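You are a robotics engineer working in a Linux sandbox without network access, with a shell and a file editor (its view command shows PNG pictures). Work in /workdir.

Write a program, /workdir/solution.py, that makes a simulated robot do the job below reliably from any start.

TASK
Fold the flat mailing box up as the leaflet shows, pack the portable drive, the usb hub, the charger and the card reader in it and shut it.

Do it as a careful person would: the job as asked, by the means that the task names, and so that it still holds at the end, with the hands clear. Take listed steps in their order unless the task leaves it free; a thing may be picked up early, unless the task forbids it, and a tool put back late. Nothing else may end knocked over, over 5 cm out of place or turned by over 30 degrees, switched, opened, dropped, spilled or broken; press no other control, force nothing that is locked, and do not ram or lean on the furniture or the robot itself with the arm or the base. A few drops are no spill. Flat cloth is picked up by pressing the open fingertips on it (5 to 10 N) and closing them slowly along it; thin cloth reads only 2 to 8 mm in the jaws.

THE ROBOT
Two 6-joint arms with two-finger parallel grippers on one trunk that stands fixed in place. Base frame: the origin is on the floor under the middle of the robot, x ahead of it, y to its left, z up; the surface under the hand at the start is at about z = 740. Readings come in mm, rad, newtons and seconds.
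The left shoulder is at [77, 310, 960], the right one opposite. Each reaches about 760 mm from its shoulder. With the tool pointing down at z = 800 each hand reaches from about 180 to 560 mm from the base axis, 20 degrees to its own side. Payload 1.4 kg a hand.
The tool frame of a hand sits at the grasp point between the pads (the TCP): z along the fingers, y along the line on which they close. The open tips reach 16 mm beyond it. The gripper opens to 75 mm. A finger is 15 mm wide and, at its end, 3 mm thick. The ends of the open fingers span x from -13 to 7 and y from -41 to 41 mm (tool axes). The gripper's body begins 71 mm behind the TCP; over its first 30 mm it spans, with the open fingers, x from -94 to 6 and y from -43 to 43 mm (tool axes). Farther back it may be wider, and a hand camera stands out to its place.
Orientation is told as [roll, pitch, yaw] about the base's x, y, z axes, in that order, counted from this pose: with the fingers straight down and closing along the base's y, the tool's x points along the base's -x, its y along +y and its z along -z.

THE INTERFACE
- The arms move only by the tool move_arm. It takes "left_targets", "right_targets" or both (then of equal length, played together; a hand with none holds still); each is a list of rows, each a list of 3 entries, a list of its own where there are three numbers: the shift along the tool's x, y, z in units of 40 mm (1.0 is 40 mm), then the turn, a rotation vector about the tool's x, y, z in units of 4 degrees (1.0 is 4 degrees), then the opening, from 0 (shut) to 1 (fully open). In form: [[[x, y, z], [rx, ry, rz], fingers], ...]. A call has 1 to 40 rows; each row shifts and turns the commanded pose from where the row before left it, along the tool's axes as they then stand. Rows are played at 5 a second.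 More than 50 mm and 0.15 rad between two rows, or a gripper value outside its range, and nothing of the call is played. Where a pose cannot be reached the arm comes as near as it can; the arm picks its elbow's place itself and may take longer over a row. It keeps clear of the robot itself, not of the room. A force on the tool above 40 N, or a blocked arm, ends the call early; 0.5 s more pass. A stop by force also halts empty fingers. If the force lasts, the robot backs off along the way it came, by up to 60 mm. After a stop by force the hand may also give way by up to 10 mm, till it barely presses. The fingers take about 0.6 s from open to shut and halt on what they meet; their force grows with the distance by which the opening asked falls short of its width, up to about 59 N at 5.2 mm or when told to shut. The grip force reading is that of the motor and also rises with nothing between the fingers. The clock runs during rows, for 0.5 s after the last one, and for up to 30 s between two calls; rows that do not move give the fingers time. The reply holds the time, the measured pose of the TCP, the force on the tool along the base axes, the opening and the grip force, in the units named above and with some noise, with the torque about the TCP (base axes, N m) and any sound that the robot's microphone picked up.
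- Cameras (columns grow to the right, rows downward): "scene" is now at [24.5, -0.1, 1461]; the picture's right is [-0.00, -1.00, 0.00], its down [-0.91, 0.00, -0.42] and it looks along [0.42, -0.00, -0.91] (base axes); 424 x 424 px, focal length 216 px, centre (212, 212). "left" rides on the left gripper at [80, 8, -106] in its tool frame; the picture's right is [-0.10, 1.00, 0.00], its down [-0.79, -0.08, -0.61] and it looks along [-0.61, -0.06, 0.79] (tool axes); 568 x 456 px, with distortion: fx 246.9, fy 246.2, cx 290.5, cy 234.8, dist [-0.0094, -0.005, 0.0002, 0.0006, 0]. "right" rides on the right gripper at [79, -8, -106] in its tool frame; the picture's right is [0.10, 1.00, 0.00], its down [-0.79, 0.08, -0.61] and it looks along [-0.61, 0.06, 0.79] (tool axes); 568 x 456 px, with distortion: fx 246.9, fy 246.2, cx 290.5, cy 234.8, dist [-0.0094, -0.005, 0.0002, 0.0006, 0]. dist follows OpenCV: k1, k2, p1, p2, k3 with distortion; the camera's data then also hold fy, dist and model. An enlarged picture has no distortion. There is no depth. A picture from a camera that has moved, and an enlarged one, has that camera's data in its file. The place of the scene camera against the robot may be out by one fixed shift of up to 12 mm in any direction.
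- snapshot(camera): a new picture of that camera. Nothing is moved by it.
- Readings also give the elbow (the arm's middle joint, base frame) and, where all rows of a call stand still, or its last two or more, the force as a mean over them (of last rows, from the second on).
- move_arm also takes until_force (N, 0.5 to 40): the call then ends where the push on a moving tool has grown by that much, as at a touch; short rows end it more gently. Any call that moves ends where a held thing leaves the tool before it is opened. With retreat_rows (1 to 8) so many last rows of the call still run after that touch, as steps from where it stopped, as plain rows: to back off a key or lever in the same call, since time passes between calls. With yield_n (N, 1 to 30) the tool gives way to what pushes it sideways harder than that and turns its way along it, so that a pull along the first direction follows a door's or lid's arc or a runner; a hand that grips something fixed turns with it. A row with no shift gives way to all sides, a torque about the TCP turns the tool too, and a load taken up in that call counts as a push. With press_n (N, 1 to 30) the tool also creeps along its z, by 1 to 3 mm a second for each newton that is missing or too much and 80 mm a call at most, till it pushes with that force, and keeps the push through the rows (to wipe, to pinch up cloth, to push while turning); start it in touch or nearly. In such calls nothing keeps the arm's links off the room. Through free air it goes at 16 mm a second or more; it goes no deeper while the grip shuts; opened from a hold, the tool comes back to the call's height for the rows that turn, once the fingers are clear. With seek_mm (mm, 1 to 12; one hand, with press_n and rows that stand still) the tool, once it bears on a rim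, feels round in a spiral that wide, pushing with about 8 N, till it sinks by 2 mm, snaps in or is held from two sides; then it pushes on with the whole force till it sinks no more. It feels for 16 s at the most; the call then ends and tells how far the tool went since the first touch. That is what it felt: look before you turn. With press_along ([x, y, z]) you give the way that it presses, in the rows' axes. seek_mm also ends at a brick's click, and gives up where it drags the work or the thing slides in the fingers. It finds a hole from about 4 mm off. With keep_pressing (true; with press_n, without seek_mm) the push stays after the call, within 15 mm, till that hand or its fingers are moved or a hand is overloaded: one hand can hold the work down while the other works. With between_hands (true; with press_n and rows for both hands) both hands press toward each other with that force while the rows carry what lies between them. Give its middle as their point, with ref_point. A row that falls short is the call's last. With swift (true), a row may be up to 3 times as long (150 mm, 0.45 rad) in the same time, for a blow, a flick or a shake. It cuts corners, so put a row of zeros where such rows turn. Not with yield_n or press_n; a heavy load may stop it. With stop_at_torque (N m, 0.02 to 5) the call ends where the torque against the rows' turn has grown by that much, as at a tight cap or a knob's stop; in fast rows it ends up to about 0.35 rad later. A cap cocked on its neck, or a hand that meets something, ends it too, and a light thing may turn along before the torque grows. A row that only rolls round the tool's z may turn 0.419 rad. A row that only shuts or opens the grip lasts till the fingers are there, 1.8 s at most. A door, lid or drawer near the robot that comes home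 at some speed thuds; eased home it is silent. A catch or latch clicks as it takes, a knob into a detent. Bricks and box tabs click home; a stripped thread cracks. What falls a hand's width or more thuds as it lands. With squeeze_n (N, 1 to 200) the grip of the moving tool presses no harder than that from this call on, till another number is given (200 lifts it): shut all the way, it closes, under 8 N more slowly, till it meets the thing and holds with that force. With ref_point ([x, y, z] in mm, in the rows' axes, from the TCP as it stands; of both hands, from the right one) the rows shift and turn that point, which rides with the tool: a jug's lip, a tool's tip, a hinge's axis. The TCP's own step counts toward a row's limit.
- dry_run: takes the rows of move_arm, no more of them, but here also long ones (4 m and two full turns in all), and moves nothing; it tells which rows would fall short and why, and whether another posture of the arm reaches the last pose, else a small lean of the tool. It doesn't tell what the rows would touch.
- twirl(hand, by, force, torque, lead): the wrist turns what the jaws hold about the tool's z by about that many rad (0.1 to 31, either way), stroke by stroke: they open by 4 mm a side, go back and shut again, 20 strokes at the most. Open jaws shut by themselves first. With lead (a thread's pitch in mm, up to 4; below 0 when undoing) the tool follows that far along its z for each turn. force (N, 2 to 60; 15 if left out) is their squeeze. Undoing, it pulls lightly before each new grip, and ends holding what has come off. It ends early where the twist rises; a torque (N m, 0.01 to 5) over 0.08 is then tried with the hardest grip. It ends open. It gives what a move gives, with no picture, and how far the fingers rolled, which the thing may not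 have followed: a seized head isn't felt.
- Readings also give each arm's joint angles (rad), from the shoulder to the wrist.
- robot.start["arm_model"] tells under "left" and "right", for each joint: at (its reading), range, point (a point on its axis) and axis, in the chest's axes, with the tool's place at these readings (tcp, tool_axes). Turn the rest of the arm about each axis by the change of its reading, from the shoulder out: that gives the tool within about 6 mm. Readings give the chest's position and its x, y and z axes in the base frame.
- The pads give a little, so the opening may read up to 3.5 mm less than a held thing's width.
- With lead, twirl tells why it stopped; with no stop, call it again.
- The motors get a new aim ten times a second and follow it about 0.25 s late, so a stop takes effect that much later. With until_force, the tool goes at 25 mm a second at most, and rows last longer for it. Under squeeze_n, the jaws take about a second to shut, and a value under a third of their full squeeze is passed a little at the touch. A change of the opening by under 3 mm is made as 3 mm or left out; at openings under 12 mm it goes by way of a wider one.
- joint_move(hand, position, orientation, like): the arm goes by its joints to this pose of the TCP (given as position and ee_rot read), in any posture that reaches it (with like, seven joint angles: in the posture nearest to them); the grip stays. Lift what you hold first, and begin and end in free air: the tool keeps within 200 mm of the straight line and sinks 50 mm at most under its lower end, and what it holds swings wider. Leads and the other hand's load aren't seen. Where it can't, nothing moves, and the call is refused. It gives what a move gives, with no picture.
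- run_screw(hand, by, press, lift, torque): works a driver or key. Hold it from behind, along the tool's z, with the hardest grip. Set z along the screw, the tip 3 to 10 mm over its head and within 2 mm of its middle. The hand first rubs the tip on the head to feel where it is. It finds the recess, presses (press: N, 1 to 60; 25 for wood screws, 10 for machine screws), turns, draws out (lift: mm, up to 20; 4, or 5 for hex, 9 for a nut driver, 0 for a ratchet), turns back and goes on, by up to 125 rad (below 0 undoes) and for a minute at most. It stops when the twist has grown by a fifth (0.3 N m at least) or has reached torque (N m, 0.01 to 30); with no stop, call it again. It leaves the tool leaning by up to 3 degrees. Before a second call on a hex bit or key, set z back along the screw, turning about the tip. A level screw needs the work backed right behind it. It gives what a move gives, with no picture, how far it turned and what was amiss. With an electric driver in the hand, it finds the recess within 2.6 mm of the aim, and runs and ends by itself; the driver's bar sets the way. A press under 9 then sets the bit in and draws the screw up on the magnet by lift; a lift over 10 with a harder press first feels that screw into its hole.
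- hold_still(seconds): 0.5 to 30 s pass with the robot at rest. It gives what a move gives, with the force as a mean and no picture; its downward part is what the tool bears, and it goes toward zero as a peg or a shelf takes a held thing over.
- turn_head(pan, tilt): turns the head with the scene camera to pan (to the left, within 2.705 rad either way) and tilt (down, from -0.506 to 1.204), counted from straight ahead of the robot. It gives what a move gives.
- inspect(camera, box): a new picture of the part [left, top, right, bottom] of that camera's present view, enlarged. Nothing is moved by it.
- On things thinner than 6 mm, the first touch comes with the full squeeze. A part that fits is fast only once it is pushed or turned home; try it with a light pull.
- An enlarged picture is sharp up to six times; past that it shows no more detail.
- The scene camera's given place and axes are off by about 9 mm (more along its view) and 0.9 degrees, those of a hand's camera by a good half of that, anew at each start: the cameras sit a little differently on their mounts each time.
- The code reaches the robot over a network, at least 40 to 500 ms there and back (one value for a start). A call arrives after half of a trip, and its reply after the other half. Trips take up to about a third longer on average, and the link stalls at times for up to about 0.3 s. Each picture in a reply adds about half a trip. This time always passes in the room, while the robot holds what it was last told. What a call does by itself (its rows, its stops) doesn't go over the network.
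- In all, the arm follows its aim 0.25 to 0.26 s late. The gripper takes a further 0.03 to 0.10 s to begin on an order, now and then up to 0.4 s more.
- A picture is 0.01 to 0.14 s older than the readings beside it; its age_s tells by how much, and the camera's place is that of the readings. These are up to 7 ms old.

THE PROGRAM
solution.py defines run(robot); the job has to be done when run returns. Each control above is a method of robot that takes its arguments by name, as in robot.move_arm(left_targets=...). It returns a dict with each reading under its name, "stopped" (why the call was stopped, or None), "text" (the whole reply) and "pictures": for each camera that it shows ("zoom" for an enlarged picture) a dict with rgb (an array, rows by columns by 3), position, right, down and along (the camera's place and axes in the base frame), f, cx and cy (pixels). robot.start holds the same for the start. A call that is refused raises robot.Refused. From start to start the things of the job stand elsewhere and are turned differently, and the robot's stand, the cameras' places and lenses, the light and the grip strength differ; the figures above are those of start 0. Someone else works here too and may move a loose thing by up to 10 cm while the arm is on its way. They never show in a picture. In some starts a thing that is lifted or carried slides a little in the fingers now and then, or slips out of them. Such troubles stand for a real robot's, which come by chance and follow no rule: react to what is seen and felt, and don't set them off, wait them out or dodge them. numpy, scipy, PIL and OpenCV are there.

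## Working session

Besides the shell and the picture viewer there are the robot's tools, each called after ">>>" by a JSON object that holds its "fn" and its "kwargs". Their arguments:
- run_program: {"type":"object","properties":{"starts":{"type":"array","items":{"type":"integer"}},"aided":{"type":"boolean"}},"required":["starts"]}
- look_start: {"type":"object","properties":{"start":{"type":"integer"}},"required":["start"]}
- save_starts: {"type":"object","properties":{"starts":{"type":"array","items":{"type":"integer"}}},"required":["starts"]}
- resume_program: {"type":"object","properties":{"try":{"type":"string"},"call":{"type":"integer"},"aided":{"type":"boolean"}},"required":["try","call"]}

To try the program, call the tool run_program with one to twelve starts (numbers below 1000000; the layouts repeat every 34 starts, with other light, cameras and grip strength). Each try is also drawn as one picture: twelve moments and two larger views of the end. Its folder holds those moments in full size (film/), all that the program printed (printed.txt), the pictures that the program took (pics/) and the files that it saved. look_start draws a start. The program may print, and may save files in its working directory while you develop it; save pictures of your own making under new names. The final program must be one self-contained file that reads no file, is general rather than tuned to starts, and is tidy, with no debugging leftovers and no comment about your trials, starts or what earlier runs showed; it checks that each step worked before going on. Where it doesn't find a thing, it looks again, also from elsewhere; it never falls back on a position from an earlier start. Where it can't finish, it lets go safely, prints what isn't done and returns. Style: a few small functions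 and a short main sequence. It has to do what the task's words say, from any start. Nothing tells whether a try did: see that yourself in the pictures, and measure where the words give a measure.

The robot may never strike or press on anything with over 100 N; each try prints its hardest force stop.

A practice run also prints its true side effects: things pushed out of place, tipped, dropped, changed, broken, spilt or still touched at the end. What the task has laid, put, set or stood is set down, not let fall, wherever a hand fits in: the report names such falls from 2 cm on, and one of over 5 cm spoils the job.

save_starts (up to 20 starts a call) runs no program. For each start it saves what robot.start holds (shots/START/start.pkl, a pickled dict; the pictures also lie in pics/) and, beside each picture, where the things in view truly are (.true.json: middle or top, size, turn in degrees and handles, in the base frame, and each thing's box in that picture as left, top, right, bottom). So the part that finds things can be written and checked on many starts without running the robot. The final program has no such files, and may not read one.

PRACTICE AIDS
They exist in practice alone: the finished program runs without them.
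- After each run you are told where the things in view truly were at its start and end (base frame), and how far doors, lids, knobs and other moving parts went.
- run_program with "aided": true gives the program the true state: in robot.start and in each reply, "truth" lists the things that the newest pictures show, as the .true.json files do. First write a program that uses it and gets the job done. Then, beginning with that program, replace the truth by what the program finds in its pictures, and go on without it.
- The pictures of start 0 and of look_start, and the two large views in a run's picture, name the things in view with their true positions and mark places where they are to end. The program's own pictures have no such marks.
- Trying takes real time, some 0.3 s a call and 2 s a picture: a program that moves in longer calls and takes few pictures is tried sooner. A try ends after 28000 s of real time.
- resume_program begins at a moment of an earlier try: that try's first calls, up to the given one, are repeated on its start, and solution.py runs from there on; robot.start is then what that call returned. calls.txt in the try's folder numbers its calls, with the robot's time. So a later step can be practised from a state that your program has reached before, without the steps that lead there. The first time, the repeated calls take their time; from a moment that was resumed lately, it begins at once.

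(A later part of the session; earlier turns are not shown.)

```bash
cd /workdir; cat src/g_tray.py src/i_lid.py
```

```text
# ------------------------------------------------------------------------------------ steps 2 to 6
# Card springs back by about half of what it is folded, so every crease is folded well past its goal.

WALLS = ['front', ('side', LEFT), ('side', RIGHT)]
TRAY = dict.fromkeys([*WALLS, 'top', 'inner', ('front ear', LEFT), ('front ear', RIGHT)], 90)


def side_is_up(box, side):
    return box.folds['side', side] > 68


def pry_side(rig, side, height):
    """Push on a side wall's cut edge and lift it by friction, so that a finger fits under it.

    Tell whether the wall is half up already: seen from above, that can look the same as flat.
    """
    inward, held, seen = -side * V, rig.aim(-side).F, rig.box.folds['side', side]
    rest = seen if 0 < seen < 35 else 0

    def edge(angle, push, lift):
        up, normal = wall_axes(side, angle)
        return dict(p=vec(0, side * SIDE_WALL, height - 45 * cos_sin(rest)[1]) + 45 * up, F=lift * normal - push * up)

    rig.move_both({side: [edge(rest, 13, -3)], -side: [dict(F=held - 6.5 * inward)]}, force_step=2, slack=70)
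    half_up = side * rig.tip(side)[1] < 130
    if rest < 10 and not half_up:
        rig.move(side, edge(rest, 13, 0), edge(rest + 10, 13, 3),
                 *[edge(angle, 13, 5) for angle in np.linspace(rest + 20, 50, 4)], step=1.5, force_step=1, slack=30)
    rig.move_both({side: [edge(35, 3, 1), dict(p=(0, side * 155, 20), F=NO_FORCE)], -side: [dict(F=held)]},
                  step=8, force_step=3)
    return half_up


def fold_side(rig, side):
    """One hand holds the base down; the other gets under the side wall and folds it right over."""
    def under(angle, force, radius=36, inwards=0):
        (up, normal), share = wall_axes(side, angle), np.clip((angle - 56) / 50, 0, 1) if half_up else 1
        return dict(p=vec(0, side * (SIDE_WALL + 2 * up[2]), height + CARD / 2 - 3 * normal[2]) + radius * up,
                    F=share * (force * normal - inwards * up))

    hold_down(rig, -side, (0, -side * 58, CARD), 22, 15, -10)
    finger = Aim((0, side * 155, 0), leaning(side, -10, 0), at=(0, -2 * side, 16))
    height = touch_table(rig, side, finger, -side * 8 * V)
    half_up = pry_side(rig, side, height)
    low = rig.first_reachable(side, (finger.but(p=(0, side * 155, height + 2 + pitch / 10), R=leaning(side, 30, pitch))
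                                     for pitch in range(0, 26, 5)))
    rig.move(side, low, dict(p=low.p - side * 10 * V, F=-side * 3 * V), step=6)
    rig.move(side, under(20, 4, 41, 4), under(30, 4, 40, 4), under(45, 5, 38, 2), under(60, 5),
             dict(under(70, 4), R=leaning(side, 20, 0)), step=5)
    rig.move(side, *[under(angle, 4) for angle in range(80, 131, 10)], under(140, 8), under(150, 15),
             under(164, 22), step=8)
    rig.move(side, under(130, 2), under(110, 0), (0, side * 110, 70), step=12, force_step=4)
    lift_off(rig, -side)
    rig.box.folds |= {('side', side): 83, ('front ear', side): -36, ('back ear', side): -36}


def turn_ear(rig, side, end, start, flipped=False):
    """Take an ear between the nearly shut fingers and turn it as far as the wrist goes; tell where it rests."""
    up, inward = wall_axes(side, 82)
    axis, crease = np.cross(end * U, inward), vec(68.2 * end, side * SIDE_WALL, CARD / 2) + 26 * up
    radius, pitch = (35, -18) if flipped else (35, -10) if end > 0 else (47, 0)

    def fork(angle, opening, force=0, ahead=0):
        axes = tool(side * 8, pitch * np.clip((110 - angle) / 70, 0, 1), 180 * flipped)
        return Aim(crease + rot(axis, angle) @ U * end * radius + inward * np.clip(angle / 10 - 10, 0, 5),
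                   rot(axis, angle + ahead) @ axes, opening, force * rot(axis, angle) @ inward, (3, 0, 16))

    def loose(angle, opening, rise=45):
        return rig.first_reachable(side, (fork(angle, opening, 0, ahead) for ahead in range(0, 33, 3)), rise)

    come_down(rig, side, loose(start, 36 if flipped else 48), 45)
    angles = [angle for angle in np.arange(start + 25, 161, 5) if rig.can(side, fork(angle, 6, 1.5))]
    if not angles:
        raise Trouble('the wrist cannot turn the ear')
    rig.move(side, loose(start + 5, 24), loose(start + 12, 12), loose(start + 20, 6), turn=7)
    rig.move(side, *[fork(angle, 6, 1.5) for angle in angles], turn=7)
    rest = 0.57 * (angles[-1] - 10)
    rig.move(side, *[loose(angle, 6, 0) for angle in np.linspace(angles[-1], rest, 6)], dict(g=30),
             raised(rig, side, loose(rest, 30, 0), 45), turn=8)
    return rest


def pinch_back_ear(rig, side):
    """Pinch a back ear flat against its side wall."""
    up, inward = wall_axes(side, 85)

    def jaws(angle, outside, shut=False):
        c, s = cos_sin(angle)
        gap = 34 * s + outside + CARD
        return Aim(vec(68.2 + 34 * c, side * SIDE_WALL, CARD / 2) + 24 * up + inward * (gap / 2 - outside - 1.3),
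                   leaning(side, 5, -8), 0 if shut else gap, at=(6.5, 0, 16))

    come_down(rig, side, jaws(55, 12), 40)
    rig.move(side, jaws(70, 10), jaws(90, 8), jaws(110, 5), jaws(130, 2), jaws(145, 0), jaws(160, 0),
             *[jaws(175, 0, True)] * 4, step=8)
    rig.move(side, jaws(160, 2), jaws(145, 3), *[jaws(angle, 4) for angle in (130, 110, 90, 75)], step=10)
    rig.move(side, rig.aim(side).p + 45 * UP)


def ear_is_in(box, name, side):
    return box.folds[name, side] > (78 if name == 'back ear' else 70)


def fold_ears(rig, side):
    """One hand holds the box by its wall; the other folds the ears of the opposite wall in."""
    folds = rig.box.folds
    grip_wall(rig, -side, side_grip(-side, 10), 3)
    if not ear_is_in(rig.box, 'back ear', side):
        if folds['back ear', side] < 60:
            turn_ear(rig, side, 1, max(folds['back ear', side] - 5, -22))
        pinch_back_ear(rig, side)
        folds['back ear', side] = 90
    if not ear_is_in(rig.box, 'front ear', side):
        if folds['front ear', side] < 28:
            folds['front ear', side] = turn_ear(rig, side, -1, max(folds['front ear', side] - 5, -22))
        folds['front ear', side] = turn_ear(rig, side, -1, folds['front ear', side], flipped=True)
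    release_wall(rig, -side)


def on_flap(end, first, second, radius, v=0, hinge=48):
    """A point of the front (-1) or back (1) panels, bent at the base and at a second crease; the normal there."""
    (c1, s1), (c2, s2), beyond = cos_sin(first), cos_sin(first + second), radius - hinge
    return vec(end * (71.6 + hinge * c1 + beyond * c2), v, CARD / 2 + hinge * s1 + beyond * s2), vec(-end * s2, 0, c2)


def raise_front(rig):
    """Hold the box by a side wall and stand it up on its front panels, so that the table folds them."""
    grip, crease = side_grip(LEFT, 0, 84, 19, 17), vec(-71.6, 0, CARD / 2)
    to_room = vec(460 - rig.box.place[0], np.clip(-5 - rig.box.place[1], -35, 0), 0)

    def tipped(angle, slope, share, force):
        """The base and the front panels at these angles to the table, a share of the way to where there is room."""
        turned = rot(V, -angle)
        point = crease + share * to_room + 94 * (rot(V, -slope) @ U - U) + turned @ (grip.p - crease)
        return Aim(point + 4 * (force < 0) * UP, turned @ grip.R, 0, -force * UP)

    grip_wall(rig, LEFT, grip)
    rig.move(LEFT, *[tipped(45 * k, 45 * k, k * k, -0.4) for k in np.linspace(0.1, 1, 10)])
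    rig.move(LEFT, *[tipped(45 + 43 * k, 45 - 45 * k, 1, min(12 * k, 2 + 3 * k)) for k in np.linspace(0, 1, 12)])
    rig.move(LEFT, tipped(70, 0, 1, 3), tipped(55, 0, 1, 1),
             *[tipped(40 * k, 0, k, -0.4) for k in np.linspace(1, 0, 6)], grip.but(g=0))
    release_wall(rig, LEFT)
    rig.box.folds['front'] = 42


def is_rolled(box):
    return min(box.folds[wall] for wall in WALLS) > 72 and box.folds['top'] + box.folds['inner'] > 150


def on_inner_wall(front, bend, opening, force=NO_FORCE):
    point, normal = on_flap(-1, front, bend, 87, -70)
    return Aim(point - 2.8 * normal, tool(yaw=90), opening, force, (0, -opening / 2 - 1.5, 16))


def lead_inner_wall(rig, most, farthest):
    """Lead the inner wall round the front wall's top, up to a force and an angle; tell whether it came down."""
    top, force, goal = vec(-69, -70, RIM), 4, None
    for _ in range(20):
        u, _, z = rig.tip(RIGHT) - top
        angle = (np.degrees(np.arctan2(u, z)) + 90) % 360 - 90
        rig.box.folds |= dict(front=52, top=min(angle / 2, 40), inner=max(angle - 85, 0))
        if goal:
            force = np.clip(force + (goal - angle - 3) * 0.2, 4, 12)
        if angle > farthest or (angle < 100 and force > most):
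            break
        goal = angle + 12
        c, s = cos_sin(goal)
        c2, s2 = cos_sin(max(angle + 6 + np.interp(angle, [60, 110], [8, 0]), 45))
        radius = np.interp(goal, [90, 130, 175], [37, 36, 34])
        rig.move(RIGHT, dict(p=top + radius * vec(s, 0, c), F=force * vec(c2, 0, -s2)), step=4)
    return angle > 142


def roll_inner_wall(rig):
    """With open jaws astride the front wall, roll the inner wall into the box.

    While its creases are stiff it pushes the ears in and could miss them, so the first strokes stop
    short and let the ears spring back.
    """
    folds = rig.box.folds
    front, bend = min(folds['front'], 62), folds['top'] + folds['inner']
    opening, off = (50, 12 * UP) if bend > 70 else (0, -16 * U)
    come_down(rig, RIGHT, on_inner_wall(front, bend, opening).shifted(off), 40)
    rig.move(RIGHT, on_inner_wall(front + 10, bend, opening, (1, 0, -opening / 25)), step=6)
    for limits in ((7, 73), (9, 86), (11, 142), *[(12, 142)] * 4):
        rig.move(RIGHT, on_inner_wall(76, bend + 5, max(opening, 30), (2, 0, -bend / 30)),
                 on_inner_wall(86, bend + 12, 50, (2.5, 0, -0.5 - min(bend / 16, 4))), step=6)
        if lead_inner_wall(rig, *limits):
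            return
        bend = folds['top'] + folds['inner']
        rig.move(RIGHT, on_inner_wall(84, bend + 15, 50, (1.5, 0, -2)), on_inner_wall(62, bend, 30), step=8)
    raise Trouble('the inner wall does not come down')


def squeeze_double_wall(rig):
    rig.move(RIGHT, dict(p=(-46, -70, 7), F=(-2.5, 0, -5)), dict(p=(-46, -70, 6), F=(-5, 0, 0)), step=3)
    for opening in (40, 32):
        rig.move(RIGHT, dict(p=(-46, -70, 6), g=opening, at=(0, -opening / 2 - 1.5, 16)), step=3)
    for _ in range(3):
        middle = -73 + min(rig.opening(RIGHT), 24) / 2
        rig.move(RIGHT, dict(p=(middle, -70, 7), g=0, at=TIP, F=NO_FORCE), step=3, squeeze_n=200)
    rig.box.folds |= dict(top=52, inner=62)


def roll_front(rig):
    """One hand rolls the inner wall over and squeezes it upright; the other presses till its tabs click."""
    rig.clicks = 0
    hold_down(rig, LEFT, (42, 12, CARD), 24, 27, 0)
    roll_inner_wall(rig)
    squeeze_double_wall(rig)
    rig.move(LEFT, dict(F=NO_FORCE), (30, 58, 12), (22, 115, 80), force_step=5)
    hold_down(rig, LEFT, (-67, 77, RIM + 4), 28, 28, 5)
    for strokes in range(4):
        if strokes:
            rig.move(RIGHT, dict(F=NO_FORCE), *[dict(g=15)] * 2, (-69, -70, 14), step=4, force_step=5, squeeze_n=200)
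            rig.move(RIGHT, dict(g=0))
        for squeeze in (20, 12, 8):
            rig.move(RIGHT, dict(F=-5 * UP), dict(F=-15 * UP), squeeze_n=squeeze)
        if strokes and rig.clicks > 1:
            break
    rig.move_both({RIGHT: [dict(F=NO_FORCE)], LEFT: [dict(F=NO_FORCE), (-67, 90, 90)]}, force_step=5)
    rig.park(LEFT)
    rig.move(RIGHT, *[dict(g=19)] * 3, squeeze_n=200)
    rig.move(RIGHT, *[dict(g=45 if rig.clicks else 75)] * 3, rig.aim(RIGHT).p + 70 * UP)
    if rig.clicks:
        rig.box.folds |= TRAY


def raise_back(rig):
    """One hand lifts the tray a little, so that a finger of the other gets under the lid and raises the back wall."""
    beside = rig.first_reachable(RIGHT, (Aim((176.6, -150, 14), leaning(RIGHT, 45, -pitch))
                                         for pitch in range(5, 30, 4)))

    def under(angle, force, behind):
        point, normal = on_flap(1, angle, min(angle / 3, 6), 105, -110, 45)
        return beside.but(p=point - behind * normal, F=force * normal)

    grip_wall(rig, LEFT, side_grip(LEFT, -30, 90))
    grip = rig.aim(LEFT)
    rig.move(LEFT, dict(p=grip.p + 38 * UP, F=0.6 * UP))
    come_down(rig, RIGHT, beside, 60)
    rig.move(RIGHT, beside.shifted(38 * V), step=10)
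    rig.move_both({LEFT: [grip, dict(F=-8 * UP)], RIGHT: [under(8, 1.5, 0)]}, step=6)
    rig.move(RIGHT, *[under(angle, 2.4, np.interp(angle, [0, 45, 90], [18, 16, 8]))
                      for angle in range(17, 99, 9)], step=10)
    rig.move(RIGHT, under(80, 1.5, 16), under(60, 0.5, 16), under(45, 0, 16), under(32, 0, 16),
             under(32, 0, 16).shifted(-48 * V), step=15)
    release_wall(rig, LEFT)
    rig.box.folds |= dict(back=38, lid=2)


# ------------------------------------------------------------------------------------ steps 7 and 8

LID_HINGE = vec(71.6, 0, 46.6)
# The lid's slope and the tuck's fold, as the tuck is steered in behind the front wall.
TUCK_PATH = ((29, 65), (28, 78), (28, 90), (27, 101), (26, 103), (22, 103), (19, 101), (16, 101), (13, 97), (10, 92))


def lay_lid_back(rig):
    """Hold the tray by its front wall and press the lid down, so that its flaps can be folded on the table."""
    def on_lid(angle, force, above=0):
        point, normal = on_flap(1, angle, 0, 115, -70)
        return Aim(point + (CARD / 2 + above) * normal, leaning(RIGHT, 15, -25), 0, -force * normal)

    now = rig.box.folds['back'] + 0.6 * rig.box.folds['lid']
    hold_down(rig, LEFT, (-68, 60, RIM + 1), 8, 20, 3)
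    rig.swing({RIGHT: on_lid(now + 15, 0, 20)})
    rig.move(RIGHT, *[on_lid(angle, np.clip((now + 3 - angle) / 6, 0, 2.5)) for angle in np.arange(now + 6, 9, -10)],
             on_lid(4, 3), step=10)
    rig.move(RIGHT, on_lid(10, 0), on_lid(25, 0), on_lid(40, 0), step=15, force_step=4)
    lift_off(rig, LEFT)
    rig.box.folds |= dict(back=13, lid=0)


def sweep(rig, side, crease, inward, axes, force, rest, end):
    """Drive the fingertips round a crease from outside, with as much force as the card turns out to need.

    The push leans towards the crease, which keeps the fingers from slipping over the flap's edge.
    """
    goal, more, radius = None, 0, 26.5
    for _ in range(20):
        off = rig.tip(side) - 0.8 * rig.aim(side).F * [1, 1, 0] - crease
        angle, distance = np.degrees(np.arctan2(off[2], -off @ inward)), np.hypot(off[2], off @ inward)
        if angle > end - 3:
            return
        if goal:
            more = np.clip(0.8 * more + (goal - angle - 4) * 0.08, -1.5, 7)
        goal = min(angle + 16, end + 1)
        size = (force + np.interp(angle, [20, 45], [1.8, 0])) * np.clip(goal / max(rest, 1) - 1, 0.15, 1) + more
        (c, s), (c2, s2) = cos_sin(goal), cos_sin(max(angle + np.interp(angle, [35, 75], [9, 25]), 45))
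        push = size * (s2 * inward + c2 * UP) + np.clip((radius - distance) * 0.3, -2, 2) * (s2 * UP - c2 * inward)
        rig.move(side, dict(p=crease + radius * (s * UP - c * inward) + 0.8 * push * [1, 1, 0], F=push, R=axes(goal)),
                 step=6, force_step=4, slack=40)
    raise Trouble('the flap does not fold')


def fold_flap(rig, side, name, crease, holder, pitch, force, end, turn=0):
    """Slip a finger under a flap of the lid, press the lid on the table and sweep the flap up and over."""
    inward, folded = rot(UP, turn) @ V * -side, rig.box.folds[name] > 20

    def axes(angle):
        return leaning(side, np.interp(angle, [40, 110], [45, 25]), pitch, turn)

    hold = reach_over(rig, -side, *holder, turn)
    beside = Aim(crease - 52 * inward + 3 * UP, axes(0), at=(3, 0, 16))
    under = crease - 30 * inward + touch_table(rig, side, beside, NO_FORCE) * UP
    rig.move(side, dict(p=under - 22 * inward + 6 * UP, F=NO_FORCE), under + 6 * UP, under, step=8, force_step=4)
    rig.move(-side, hold.but(p=hold.p + 30 * UP, F=NO_FORCE))
    rig.move_both({-side: [hold.but(F=-3 * UP)], side: [dict(F=(0.7 * inward + 1.5 * UP) * (not folded))]},
                  step=5, force_step=4)
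    rig.move_both({-side: [hold], side: [dict(F=(2 * inward + 3 * UP) * (not folded))]}, force_step=4)
    crease = crease + inward * np.clip((rig.tip(-side) - hold.p) @ inward * 0.7, -5, 5)
    if folded:
        c, s = cos_sin(min(rig.box.folds[name], end) - 12)
        rig.move(side, dict(p=crease + 27 * (s * UP - c * inward), F=0.7 * inward), step=6)
    sweep(rig, side, crease + UP * CARD / 2, inward, axes, force, rig.box.folds[name] * folded, end)
    if end > 110:
        rig.move(side, dict(p=crease + 27 * inward + 7 * UP, F=-22 * UP), step=4, force_step=3)
        away = [dict(p=crease + 23 * inward + 18 * UP, F=-3 * UP), dict(p=crease + 8 * inward + 32 * UP, F=NO_FORCE),
                crease - 8 * inward + 70 * UP]
    else:
        away = [dict(p=crease - 22 * inward + 20 * UP, F=NO_FORCE), crease - 45 * inward + 22 * UP,
                crease - 55 * inward + 70 * UP]
    rig.move(side, *away, step=12, force_step=5)
    lift_off(rig, -side)
    rig.box.folds[name] = 0.6 * (160 if end > 110 else end)


def fold_wing(rig, side):
    fold_flap(rig, side, ('wing', side), vec(190, 97 * side, 0), ((180, -45 * side, 2), 15, 20, -28), -16, 4.8, 140)


def fold_tuck(rig):
    """The tuck is folded only half way: its spring is what later holds the lid shut."""
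    fold_flap(rig, RIGHT, 'tuck', vec(251, 0, 0), ((183, 0, 2), 21, 35, -5), -5, 6.2, 85, turn=90)


def behind_lid(angle, force, behind=0, radius=118, lean=45):
    """The right fingertips on the lid's outer face; the angle counts the back wall's fold and the lid's."""
    back = np.interp(angle, [0, 20, 98], [0, 14, 90])
    point, normal = on_flap(1, back, angle - back, 45.3 + radius, 0, 45.3)
    return Aim(point - (CARD / 2 + behind) * normal, leaning(RIGHT, lean, -5, 90), 0, force * normal, (3, 0, 16))


def astride_tuck(slope, tuck, share=1):
    """One left finger on the lid, which slopes up by so much, and the other on the tuck."""
    (c, s), (c2, s2) = cos_sin(slope), cos_sin(tuck)
    along, down = vec(-c, 0, s), vec(-s, 0, -c)
    along_tuck, outward = c2 * along + s2 * down, s2 * along - c2 * down
    on_lid = LID_HINGE + 115 * along - 1.3 * down
    across = LID_HINGE + 134 * along + 27 * along_tuck + 1.3 * outward - on_lid
    push = share * 7.4 * np.clip((tuck - 52) / 50, 0, 1)
    force = share * max(0.3, (0.28 - push * (0.027 + 0.134 * c2)) / 0.115) * down - push * outward
    y = across / norm(across)
    z = y * y[2] - UP
    axes = np.c_[np.cross(y, z) / norm(z), y, z / norm(z)]
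    return Aim(on_lid + 0.8 * force * [1, 1, 0], axes, norm(across) - 1.5, force, (0, -norm(across) / 2 - 0.75, 16))


def behind_back_wall(force, out=0, height=35):
    return Aim((73 + out - 0.8 * force, 0, height), leaning(RIGHT, 30, -5, 90), 0, -force * U, (0, 2.5, 16))


def swing_lid_over(rig):
    """The left hand holds the front wall down while the right brings the lid over the tray."""
    now = max(0, lid_angle(rig.box) - 20)
    hold_down(rig, LEFT, (-68, 0, RIM + 1), 10, 35, -5, 90)
    beyond, under = (behind_lid(now, 0, -8 * (now < 5), radius) for radius in (179, 111))
    come_down(rig, RIGHT, beyond, 70)
    rig.move(RIGHT, under, step=15)
    rising = [behind_lid(angle, np.interp(angle, [85, 100], [2, 2.8]), np.interp(angle, [0, 45, 70], [10, 5, 0]))
              for angle in np.arange(now + 20, 121, 10)]
    rig.move(RIGHT, *rising, behind_lid(120, 2.8), step=12)
    rig.move(RIGHT, behind_lid(130, 3, 0, 105, 40), behind_lid(140, 3.6, 0, 85, 40), behind_lid(150, 4, 0, 72, 40),
             step=8)
    rig.box.folds |= dict(back=88, lid=62)
    rig.move(LEFT, dict(F=NO_FORCE), dict(p=(-105, 0, 64), at=TIP), (-125, 0, 125), force_step=5)


def shut_lid(rig):
    """The left hand takes the lid over and steers the tuck in, while the right keeps the box from sliding."""
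    swing_lid_over(rig)
    over = astride_tuck(30, 50, 0)
    rig.move(LEFT, over.shifted(20 * UP), over.shifted(4 * UP))
    rig.move_both({LEFT: [astride_tuck(30, 52, 0.5), astride_tuck(29, 54)],
                   RIGHT: [behind_lid(150, 2, 0, 72, 40), behind_lid(150, 0, 10, 72, 40)]})
    rig.move(RIGHT, (50, 0, 110), behind_back_wall(0, 15, 70), behind_back_wall(0, 8))
    ease = np.zeros(3)
    for slope, tuck in TUCK_PATH:
        aim = astride_tuck(slope, tuck)
        rig.move_both({LEFT: [aim.but(F=aim.F + ease)], RIGHT: [behind_back_wall(aim.F[0] + ease[0])]},
                      step=4, force_step=1, slack=14)
        lag = {side: rig.aim(side).p - rig.tip(side) for side in HANDS}
        ease = np.clip(ease + vec(0.15 * (lag[LEFT] - lag[RIGHT])[0], 0, 0.1 * lag[LEFT][2]), -2, 2)
    rig.box.folds |= dict(lid=80, tuck=85)
    slack = aim.but(p=aim.p - 0.8 * aim.F * [1, 1, 0], F=-1.5 * UP)
    rig.move_both({LEFT: [slack], RIGHT: [behind_back_wall(0, 3)]}, step=4, force_step=2)
    rig.move(RIGHT, behind_back_wall(0, 15, 70), behind_lid(168, 0, 10, 85, 30), behind_lid(170, 3, 0, 85, 30))
    rig.move(LEFT, dict(F=NO_FORCE), slack.p + vec(-40, 0, 20), (-150, 0, 120))
    press_lid_home(rig, 12)


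def press_lid_home(rig, force):
    rig.move(RIGHT, behind_lid(175, 6, 0, 85, 30), behind_lid(180, 8, 0, 85, 30), dict(F=-force * UP), step=6)
    lift_off(rig, RIGHT)
    rig.box.folds |= dict(back=88, lid=92)


def lid_angle(box):
    return box.folds['back'] + box.folds['lid']


def close_box(rig):
    """Shut the lid; one whose tuck is in already needs only a firmer press."""
    if lid_angle(rig.box) < 160:
        shut_lid(rig)
    else:
        come_down(rig, RIGHT, behind_lid(165, 0, 10, 85, 30))
        press_lid_home(rig, 18)
```

```bash
cd /workdir; cat tmp/harness_solution.py; cat harness.py; grep -n "^ *5[23][0-9] " runs/123_start23/trace.txt | cut -c1-330 | head -40
```

```text
import sys; sys.path.insert(0,'/workdir')
from harness import *
def plan(rig):
    calibrate(rig)
    work=choose_work(rig); print('work',work)
    fold_tray(rig,work)
    pack(rig)
    shut_box(rig)
    print('ALL DONE')
def run(robot): drive(robot,plan)
"""development only: wraps sol.py with printing and saved states"""
import sys,pickle,copy,time,glob,traceback,inspect
sys.path.insert(0,'/workdir')
import numpy as np, sol, coll
from sol import *
np.set_printoptions(precision=1,suppress=True,linewidth=200)
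N={'front wall':'front','wall top':'top','inner wall':'inner','back wall':'back','lid':'lid','lid flap':'tuck'}
for s,n in HANDS.items(): N.update({f'{n} side':('side',s),f'{n} front ear':('front ear',s),f'{n} back ear':('back ear',s),f'{n} lid wing':('wing',s)})
SHORT={v:''.join(w[0] for w in k.split()).upper() for k,v in N.items()}
FROM=['']; DRY=[]; STATES={}; LOOKS=[]; VERBOSE=[1]; OUT=[]; LAST={}
def truth_of(r):
    T={t['name'].replace('flat mailing box ',''):t for t in r.get('truth',[])}
    folds={N[n]:t['now'] for n,t in T.items() if n in N and 'now' in t}; t=T.get('flat mailing box')
    return folds,(None if t is None else vec(t['centre'][0],t['centre'][1],(t['yaw']+270)%360-180)),T
def changes(r):
    folds,place,T=truth_of(r); out=[f'{SHORT[k]}={v:.0f}' for k,v in folds.items() if abs(LAST.get(k,0)-v)>1.5]
    LAST.update({k:v for k,v in folds.items() if abs(LAST.get(k,0)-v)>1.5})
    if place is not None and (norm(place-LAST.get('place',0))>1.5 or T['flat mailing box']['tilt']):
        LAST['place']=place; out.append(f"@{place[0]:.0f},{place[1]:.0f},{place[2]:.0f}"+(f" tilt{T['flat mailing box']['tilt']}" if T['flat mailing box']['tilt'] else ''))
    for n in ('portable drive','usb hub','charger','card reader'):
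        if n in T:
            p=vec(*T[n]['centre'],T[n]['yaw'])
            if norm(p-LAST.get(n,0))>2.5: LAST[n]=p; out.append(f"{n.split()[-1][:3]}:{p[0]:.0f},{p[1]:.0f},{p[2]-740:.0f},y{p[3]:.0f}"+(f",t{T[n]['tilt']}" if T[n]['tilt'] else ''))
    return ' '.join(out)
def caller():
    fr=[f for f in inspect.stack(0) if f.filename.endswith(('sol.py','solution.py')) and f.function not in('play','move','move_both','swing','swing_joints','<lambda>','<dictcomp>','<listcomp>','commands')]
    return f'{fr[0].function}:{fr[0].lineno}' if fr else '?'
class Spy:
    def __init__(s,robot): s.robot=robot; s.n=0; s.last=robot.start; s.Refused=robot.Refused; s.start=robot.start
    def __getattr__(s,name):
        def call(**k):
            r=getattr(s.robot,name)(**k); s.n+=1; s.last=s.last|r; return r
        return call
_play=Rig.play
def way_gap(rig,poses):
    P={h:[e for _,e in rig.arms[h].rows(poses[h])] if h in poses else [rig.arms[h].told] for h in HANDS}
    if min(norm(a[0]-b[0]) for a in P[LEFT] for b in P[RIGHT])>330: return 99
    return min(coll.gap(*[rig.arms[h].joints(*P[h][min(i,len(P[h])-1)][:2]) for h in HANDS]) for i in range(max(map(len,P.values()))))
def play(rig,poses,**k):
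    wg=way_gap(rig,poses) if DRY else 99
    try: _play(rig,poses,**k)
    except Trouble as e: print('   TROUBLE in play:',e); raise
    finally:
        r=rig.reply; who=caller(); gap=min(wg,coll.gap(rig.joints(LEFT),rig.joints(RIGHT)))
        extra=[l for l in r['text'].split('\n') if not l.startswith(('left_','right_','t:','chest','head','stops so far')) and 'joints allow' not in l]
        free=who.startswith(('park','calibrate')) or inspect.stack(0)[1].function=='swing_joints'
        ch=changes(r)
        if VERBOSE[0] and not free or extra or gap<30 or ch and VERBOSE[0]:
            s=f'{rig.robot.n} {who}'
            for h in ([] if free else poses):
                F=frame(rig.box.place)[1].T@r[HANDS[h]+'_wrist_force']
                s+=f" {HANDS[h][0]}{np.round(rig.tip(h)).astype(int)} lag{np.round(rig.aim(h).p-rig.tip(h)).astype(int)} F{np.round(F).astype(int)}"+(f' o{rig.opening(h):.1f}' if rig.opening(h)>0.5 else '')
            print(' '.join(s.split()).replace('[ ','['),ch,f'GAP{gap:.0f}' if gap<35 else '',*extra)
Rig.play=play
_commands=Arm.commands
def commands(arm,way):
    if DRY:
        bad=[a for a in way if not arm.can(a,0.0)]
        if bad: print('PLATE',caller(),arm.name,len(bad),bad[0].p)
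    return _commands(arm,way)
Arm.commands=commands
def keep(rig):
    STATES[round(rig.robot.last['t'],1)]=copy.deepcopy({k:v for k,v in rig.__dict__.items() if k not in('robot','reply','scene')}|{'cam':rig.scene.camera,'pic':{k:v for k,v in rig.scene.picture.items()}})
_fit=Box.fit
def fit(box,view,unknown=(),moved=False):
    prior=copy.deepcopy(box); t=time.time(); q=_fit(box,view,unknown,moved); r=RIG[0].robot.last
    folds,place,T=truth_of(r); LOOKS.append(dict(pic=view.picture,camera=view.camera,prior=prior,unknown=unknown,moved=moved,folds=folds,place=place,T=T))
    print(f"{RIG[0].robot.n} t{r['t']:.0f} LOOK q{q:.2f} {box.place} true-{'' if place is None else place-box.place}",' '.join(f"{SHORT[k]}={box.folds[k]:.0f}({folds.get(k,np.nan):.0f})" for k in unknown),f'{time.time()-t:.1f}s')
    return q
Box.fit=fit
_look=Rig.look
def look(rig,*a,**k):
    v=_look(rig,*a,**k); keep(rig); return v
Rig.look=look
RIG=[None]
def begin(robot):
    rig=RIG[0]=Rig.__new__(Rig); spy=Spy(robot); t=round(robot.start['t'],1)
    if t<1: rig.__init__(spy); return rig
    for f in sorted(glob.glob(f'/workdir/runs/{FROM[0]}*/rigs.pkl'))[::-1]:
        S=pickle.load(open(f,'rb'))
        for k,st in sorted(S.items(),key=lambda x:abs(x[0]-t)):
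            if abs(k-t)<2.5 and all(norm(st['arms'][h].told[0]-vec(*robot.start[HANDS[h]+'_position']))<25 for h in HANDS):
                print('state from',f,k); rig.__dict__.update(st); rig.robot=spy; rig.reply=robot.start; rig.scene=View(st['pic']); rig.scene.camera=st['cam']; return rig
    raise RuntimeError('no state')
def drive(robot,plan):
    import io,contextlib
    buf=io.StringIO()
    with contextlib.redirect_stdout(buf): drive_(robot,plan)
    open('trace.txt','w').write(buf.getvalue())
    print('\n'.join(l[:200] for l in buf.getvalue().split('\n') if l and (not l[0].isdigit() or 'heard' in l or 'leant' in l)))
def drive_(robot,plan):
    rig=begin(robot); t0=time.time()
    try: plan(rig)
    except Exception as e: print('ENDED',repr(e),[(f.name,f.lineno) for f in traceback.extract_tb(e.__traceback__)][1:])
    finally:
        print(f"end t={rig.robot.last['t']:.0f} calls={rig.robot.n} real={time.time()-t0:.0f} cpu={time.process_time():.0f}")
        pickle.dump(STATES,open('rigs.pkl','wb')); pickle.dump(LOOKS,open('looks.pkl','wb')); pickle.dump(FINDS,open('finds.pkl','wb'))
_find=Device.find; FINDS=[]
def find(d,view,near=None):
    p,q=_find(d,view,near); rig=RIG[0]; folds,place,T=truth_of(rig.robot.last); e=''
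    if place is not None: LAST['off']=place-rig.box.place
    if d.name in T and 'off' in LAST:
        t=T[d.name]; e=p+LAST['off']-vec(*t['centre'][:2],t['yaw']+90); e[2]=(e[2]+90)%180-90; e=np.round(e).astype(int)
    if near is not None: FINDS.append((d.name,view.picture,view.camera,near,p,q))
    if near is not None or q<0.62: print(f"{rig.robot.n} {'HOVER' if near is not None else 'WEAK'} {d.name} q{q:.2f} {p} d{'' if near is None else p-near} err{e}")
    return p,q
Device.find=find
223:528 carry:1548 l[-30 277 31] lag[0 -1 3] F[1 0 0] o75.0  
224:529 carry:1549 l[-33 277 1] lag[3 -1 3] F[0 0 1] o75.0  
225:530 carry:1550 l[-34 277 0] lag[4 -1 4] F[0 0 1] o53.8  
226:531 carry:1554 l[-29 278 29] lag[-1 -2 2] F[-1 -1 -1] o53.8 dri:317,303,37,y-83,t1 
227:532 carry:1554 l[-2 169 27] lag[2 1 4] F[-1 1 -1] o53.3 dri:343,193,28,y-178,t3 
228:533 carry:1554 l[-2 169 55] lag[2 1 2] F[0 -1 -2] o53.3 dri:344,192,55,y-179,t2 
229:534 carry:1554 l[23 40 53] lag[3 -1 4] F[-1 2 -2] o53.3 BW=34 @371,-79,2 dri:373,64,53,y-178,t3 cha:356,-209,10,y-103 rea:422,-201,8,y92 
230:535 carry:1554 l[23 40 10] lag[3 -1 -3] F[-1 1 5] o53.3 dri:372,65,11,y-178,t3 
231:536 carry:1559 l[23 40 9] lag[3 -1 -3] F[-2 3 6] o53.3  
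232:537 carry:1560 l[22 41 1] lag[4 -2 6] F[-1 1 0] o60.5 dri:372,65,8,y-178 
233:538 carry:1561 l[26 39 95] lag[0 0 1] F[-1 -1 -2] o60.5  
```

```bash
cd /workdir; sed -n 212,224p runs/123_start23/trace.txt | cut -c1-260; grep -h "carry:1554" runs/12[23]_start*/trace.txt | grep -E ",(4[5-9]|5[0-9]|6[0-9]|7[0-9]),y" | cut -c1-200 | head -40; grep -n "Device(" src/c_see.py src/a_base.py
```

```text
496 raise_back:1358 r[175 -114 7] lag[1 2 7] F[0 -1 0] @352,30,2 tilt1 
497 raise_back:1359 l[-30 103 21] lag[0 -1 2] F[0 1 8] o2.1 r[176 -113 13] lag[-1 3 6] F[2 -1 -3] RLW=5 LS=92 L=5 BW=10 @356,30,2 tilt2 
498 raise_back:1360 r[66 -120 95] lag[-8 10 11] F[6 -2 -2] RLW=10 L=2 @346,25,-2 tilt3 
499 raise_back:1362 r[169 -159 48] lag[-2 1 1] F[-3 0 0] RLW=2 BW=36 @351,28,1 tilt1 
500 release_wall:1056 l[-29 101 78] lag[-1 0 0] F[0 0 0] o30.0 L=0 
502 t803 LOOK q0.82 [349.2  27.2   1.7] true-[ 1.8  1.8 -0.7] BW=34(nan) L=-3(nan) 0.5s
504 HOVER portable drive q0.51 [311.  302.    7.5] d[ 0.5  0.  -4.5] err[1 1 0]
505 HOVER usb hub q0.53 [491.  277.5  -1.5] d[1.  0.  1.5] err[1 2 3]
506 HOVER charger q0.70 [ 348.  -180.   147.8] d[ 0.   0.  -1.5] err[-1  2  0]
507 HOVER card reader q0.66 [ 423. -159.   33.] d[ 1.   0.  -1.5] err[ 1  2 -4]
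518 HOVER portable drive q0.73 [311. 302.   6.] d[ 0.   0.  -1.5] err[ 1  1 -2]
528 carry:1548 l[-30 277 31] lag[0 -1 3] F[1 0 0] o75.0  
529 carry:1549 l[-33 277 1] lag[3 -1 3] F[0 0 1] o75.0  
533 carry:1554 l[-2 169 55] lag[2 1 2] F[0 -1 -2] o53.3 dri:344,192,55,y-179,t2 
534 carry:1554 l[23 40 53] lag[3 -1 4] F[-1 2 -2] o53.3 BW=34 @371,-79,2 dri:373,64,53,y-178,t3 cha:356,-209,10,y-103 rea:422,-201,8,y92 
568 carry:1554 l[-2 173 54] lag[2 -3 4] F[0 -1 -2] o53.5 dri:362,86,59,y-177,t1 
569 carry:1554 l[23 41 54] lag[3 -2 4] F[-3 3 0] o53.5 dri:393,-43,59,y-177 
602 carry:1554 l[-2 170 55] lag[2 0 2] F[1 0 0] o31.1 hub:364,86,56,y1,t1 
603 carry:1554 l[-34 40 55] lag[3 -1 2] F[-2 3 0] o31.1 hub:336,-44,57,y1,t1 
599 carry:1554 l[-2 169 56] lag[2 1 2] F[0 0 -2] o53.6 dri:345,195,61,y-178 
600 carry:1554 l[25 41 55] lag[1 -2 3] F[-2 2 -2] o53.6 dri:375,68,61,y-178,t1 
621 carry:1554 l[2 170 55] lag[-2 0 2] F[1 0 -2] o31.3 hub:350,196,61,y0 
622 carry:1554 l[-32 38 55] lag[1 1 2] F[-1 1 0] o31.3 hub:317,64,62,y0 
652 carry:1554 r[-1 -171 57] lag[1 1 0] F[1 1 -2] o39.2 cha:349,-149,64,y-179 
653 carry:1554 r[30 -49 54] lag[1 -1 3] F[-2 -1 0] o39.2 cha:379,-28,63,y-179,t1 
674 carry:1554 r[0 -170 56] lag[0 0 1] F[-1 0 -2] o38.9 rea:353,-145,60,y-179,t1 
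675 carry:1554 r[-27 -46 57] lag[2 -2 0] F[-1 -2 0] o38.9 rea:323,-22,62,y-179,t1 
734 carry:1554 l[-1 166 53] lag[1 4 4] F[0 1 -2] o53.7 dri:371,101,59,y180,t1 
735 carry:1554 l[22 34 54] lag[4 5 3] F[-2 3 -1] o53.7 dri:395,-30,61,y180,t1 
756 carry:1554 l[1 170 56] lag[-1 0 1] F[0 1 -2] o31.1 hub:371,104,63,y-180 
757 carry:1554 l[-33 38 56] lag[2 1 1] F[-1 1 -1] o31.1 hub:339,-28,64,y-180,t1 
826 carry:1554 l[0 170 58] lag[0 0 2] F[-1 0 -1] o39.2 cha:367,107,62,y-179 
827 carry:1554 l[30 -48 59] lag[1 -2 0] F[-3 3 0] o39.2 cha:400,-111,65,y-180 
848 carry:1554 l[0 171 58] lag[0 -1 0] F[0 0 -2] o38.9 rea:367,105,61,y180 
849 carry:1554 l[-26 -50 59] lag[1 2 0] F[-2 3 0] o38.9 rea:345,-116,62,y180,t1 
src/c_see.py:322:DEVICES = (Device('portable drive', 84, 54, 17, None, (26, 39)),
src/c_see.py:323:           Device('usb hub', 86, 32, 18, (0.83, 0.14), (-31, 39)),
src/c_see.py:324:           Device('charger', 52, 40, 20, (-0.84, 0.2), (31, -50)),
src/c_see.py:325:           Device('card reader', 66, 40, 16, (0.49, -0.53), (-25, -48)))
```

```bash
cd /workdir; grep -h -E "drag_blank|LOOK" runs/123_start32/trace.txt | cut -c1-260 | head -70
```

```text
4 t5 LOOK q0.68 [438.   25.  171.9] true-[-8.  -3.   0.1]  0.1s
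5 t5 LOOK q0.69 [438.2  24.8 171.9] true-[-8.2 -2.8  0.1]  0.1s
73 t123 LOOK q0.69 [438.2  24.8 171.9] true-[-8.2 -2.8  0.1]  0.1s
141 t243 LOOK q0.69 [438.2  24.8 171.9] true-[-8.2 -2.8  0.1]  0.1s
187 t299 LOOK q0.68 [ 426.2   27.3 -188.1] true-[  3.8  -5.3 360.1]  0.1s
207 t333 LOOK q0.67 [ 426.7   27.3 -188.1] true-[  4.3  -6.3 360.1]  0.1s
214 drag_blank:1095 l[8 -82 11] lag[0 3 1] F[1 0 1] r[92 80 11] lag[0 -1 2] F[0 0 1]  
215 drag_blank:1096 l[9 -83 2] lag[-1 4 0] F[-1 -1 10] r[94 82 3] lag[-2 -3 0] F[0 0 10]  
216 drag_blank:1097 l[89 -10 5] lag[9 6 -2] F[0 -1 3] r[-3 132 3] lag[-24 -7 0] F[3 2 6] @429,11,-150 rea:562,-2,11,y173 
217 drag_blank:1098 l[96 -8 81] lag[1 4 0] F[0 0 -1] r[-26 125 82] lag[-1 0 -1] F[-1 0 -1] @431,12,-149 
219 t358 LOOK q0.74 [ 426.5   18.4 -149.4] true-[ 4.5 -6.4  0.4]  0.2s
220 t358 LOOK q0.73 [ 427.2   18.7 -149.4] true-[ 3.8 -6.7  0.4]  0.1s
227 drag_blank:1095 l[-34 -40 13] lag[1 4 0] F[-1 -1 0] r[134 38 11] lag[-2 -2 1] F[-1 0 0]  
228 drag_blank:1096 l[-33 -40 2] lag[1 4 1] F[-2 -1 10] r[136 37 3] lag[-3 -1 0] F[2 1 12]  
229 drag_blank:1097 l[44 -46 5] lag[11 -1 -2] F[-1 1 3] r[59 118 2] lag[-30 13 0] F[5 0 7] @430,6,-123 rea:550,51,11,y-159 
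230 drag_blank:1098 l[52 -48 80] lag[3 1 0] F[0 -1 -1] r[29 128 82] lag[0 3 -1] F[0 1 -1] @433,7,-121 rea:552,55,11,y-158 
232 t384 LOOK q0.87 [ 429.1   14.6 -121.3] true-[ 3.9 -7.6  0.3]  0.2s
233 t384 LOOK q0.87 [ 429.9   14.3 -121.3] true-[ 3.1 -7.3  0.3]  0.1s
240 drag_blank:1095 l[-42 6 13] lag[3 1 0] F[1 0 1] r[140 -8 11] lag[0 1 1] F[2 -1 1]  
241 drag_blank:1096 l[-44 5 2] lag[4 2 0] F[0 -1 8] r[142 -9 3] lag[-2 2 0] F[0 1 9]  
242 drag_blank:1097 l[-4 -55 4] lag[10 -6 -2] F[0 0 2] r[96 81 2] lag[-20 24 0] F[3 -4 7] @437,10,-109 rea:542,76,11,y-147 
243 drag_blank:1098 l[2 -62 81] lag[4 1 -1] F[0 -1 -1] r[75 103 81] lag[0 2 0] F[1 0 0]  
245 t409 LOOK q0.86 [ 433.2   17.8 -108.1] true-[ 4.8 -7.8  0.1]  0.2s
246 t409 LOOK q0.86 [ 433.7   17.8 -108.1] true-[ 4.3 -7.8  0.1]  0.1s
253 drag_blank:1095 l[-39 25 11] lag[4 2 1] F[0 -3 0] r[136 -28 12] lag[-1 0 1] F[1 0 0]  
254 drag_blank:1096 l[-40 23 2] lag[4 5 1] F[0 0 10] r[137 -29 3] lag[-2 2 0] F[0 2 10]  
255 drag_blank:1097 l[-16 -69 5] lag[9 -9 -2] F[-1 1 2] r[114 44 2] lag[-20 27 0] F[4 -4 7] @438,19,-98 rea:530,99,11,y-137 
256 drag_blank:1098 l[-11 -77 80] lag[4 -1 1] F[0 1 -1] r[95 70 81] lag[0 1 0] F[0 0 0] @440,21,-97 
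258 t434 LOOK q0.85 [435.1  28.2 -97.3] true-[ 4.9 -7.2  0.3]  0.2s
259 t434 LOOK q0.86 [435.6  28.2 -97.5] true-[ 4.4 -7.2  0.5]  0.1s
279 t465 LOOK q0.85 [435.6  28.2 -97.3] true-[ 4.4 -7.2  0.3]  0.1s
286 drag_blank:1095 l[-32 44 12] lag[3 -1 0] F[1 0 1] r[130 -43 11] lag[-1 0 1] F[0 -1 1]  
287 drag_blank:1096 l[-34 43 2] lag[5 1 1] F[0 1 8] r[131 -45 3] lag[-3 2 0] F[1 -1 11]  
288 drag_blank:1097 l[-29 -71 5] lag[8 -10 -2] F[-1 2 4] r[126 13 3] lag[-14 27 0] F[2 -3 6] @432,30,-83 
289 drag_blank:1098 l[-25 -78 80] lag[4 -2 1] F[-1 -1 -1] r[114 41 81] lag[-1 -1 -1] F[1 0 0] @433,31,-82 
291 t490 LOOK q0.85 [427.6  39.2 -82.2] true-[ 5.4 -8.2  0.2]  0.2s
292 t490 LOOK q0.85 [428.3  39.2 -82.2] true-[ 4.7 -8.2  0.2]  0.1s
299 drag_blank:1095 l[-18 63 13] lag[3 -1 0] F[0 0 2] r[116 -61 12] lag[-1 -1 1] F[0 0 1]  
300 drag_blank:1096 l[-18 63 2] lag[3 -1 1] F[-1 -1 9] r[117 -64 3] lag[-2 1 0] F[1 1 10]  
301 drag_blank:1097 l[-43 -57 5] lag[5 -10 -2] F[-1 2 2] r[123 0 3] lag[-5 23 0] F[2 -4 6] @414,39,-56 
302 drag_blank:1098 l[-41 -66 82] lag[3 -2 -1] F[0 0 -1] r[119 22 82] lag[-1 0 -2] F[1 -1 -1] @416,40,-55 
304 t516 LOOK q0.87 [409.7  46.6 -55.2] true-[ 6.3 -6.6  0.2]  0.1s
305 t516 LOOK q0.88 [410.2  46.9 -55.2] true-[ 5.8 -6.9  0.2]  0.1s
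345 t549 LOOK q0.88 [409.5  46.9 -55.1] true-[ 6.5 -6.9  0.1]  0.1s
365 t579 LOOK q0.88 [409.5  46.9 -55.1] true-[ 6.5 -6.9  0.1]  0.1s
372 drag_blank:1095 l[-7 72 11] lag[3 0 1] F[-1 0 0] r[105 -73 12] lag[-1 1 1] F[0 1 1]  
373 drag_blank:1096 l[-8 72 2] lag[3 0 1] F[-1 0 8] r[104 -75 3] lag[0 4 0] F[1 -1 8]  
374 drag_blank:1097 l[-43 -10 4] lag[-2 -11 -1] F[-1 1 3] r[128 -39 3] lag[7 25 0] F[0 -4 4] @401,33,-37 
375 drag_blank:1098 l[-45 -19 80] lag[0 -2 1] F[0 0 0] r[134 -15 84] lag[1 1 -3] F[-1 -1 0]  
377 t603 LOOK q0.88 [395.   38.8 -35.9] true-[ 6.  -6.8 -0.1]  0.1s
378 t603 LOOK q0.88 [395.5  38.5 -35.9] true-[ 5.5 -6.5 -0.1]  0.1s
```

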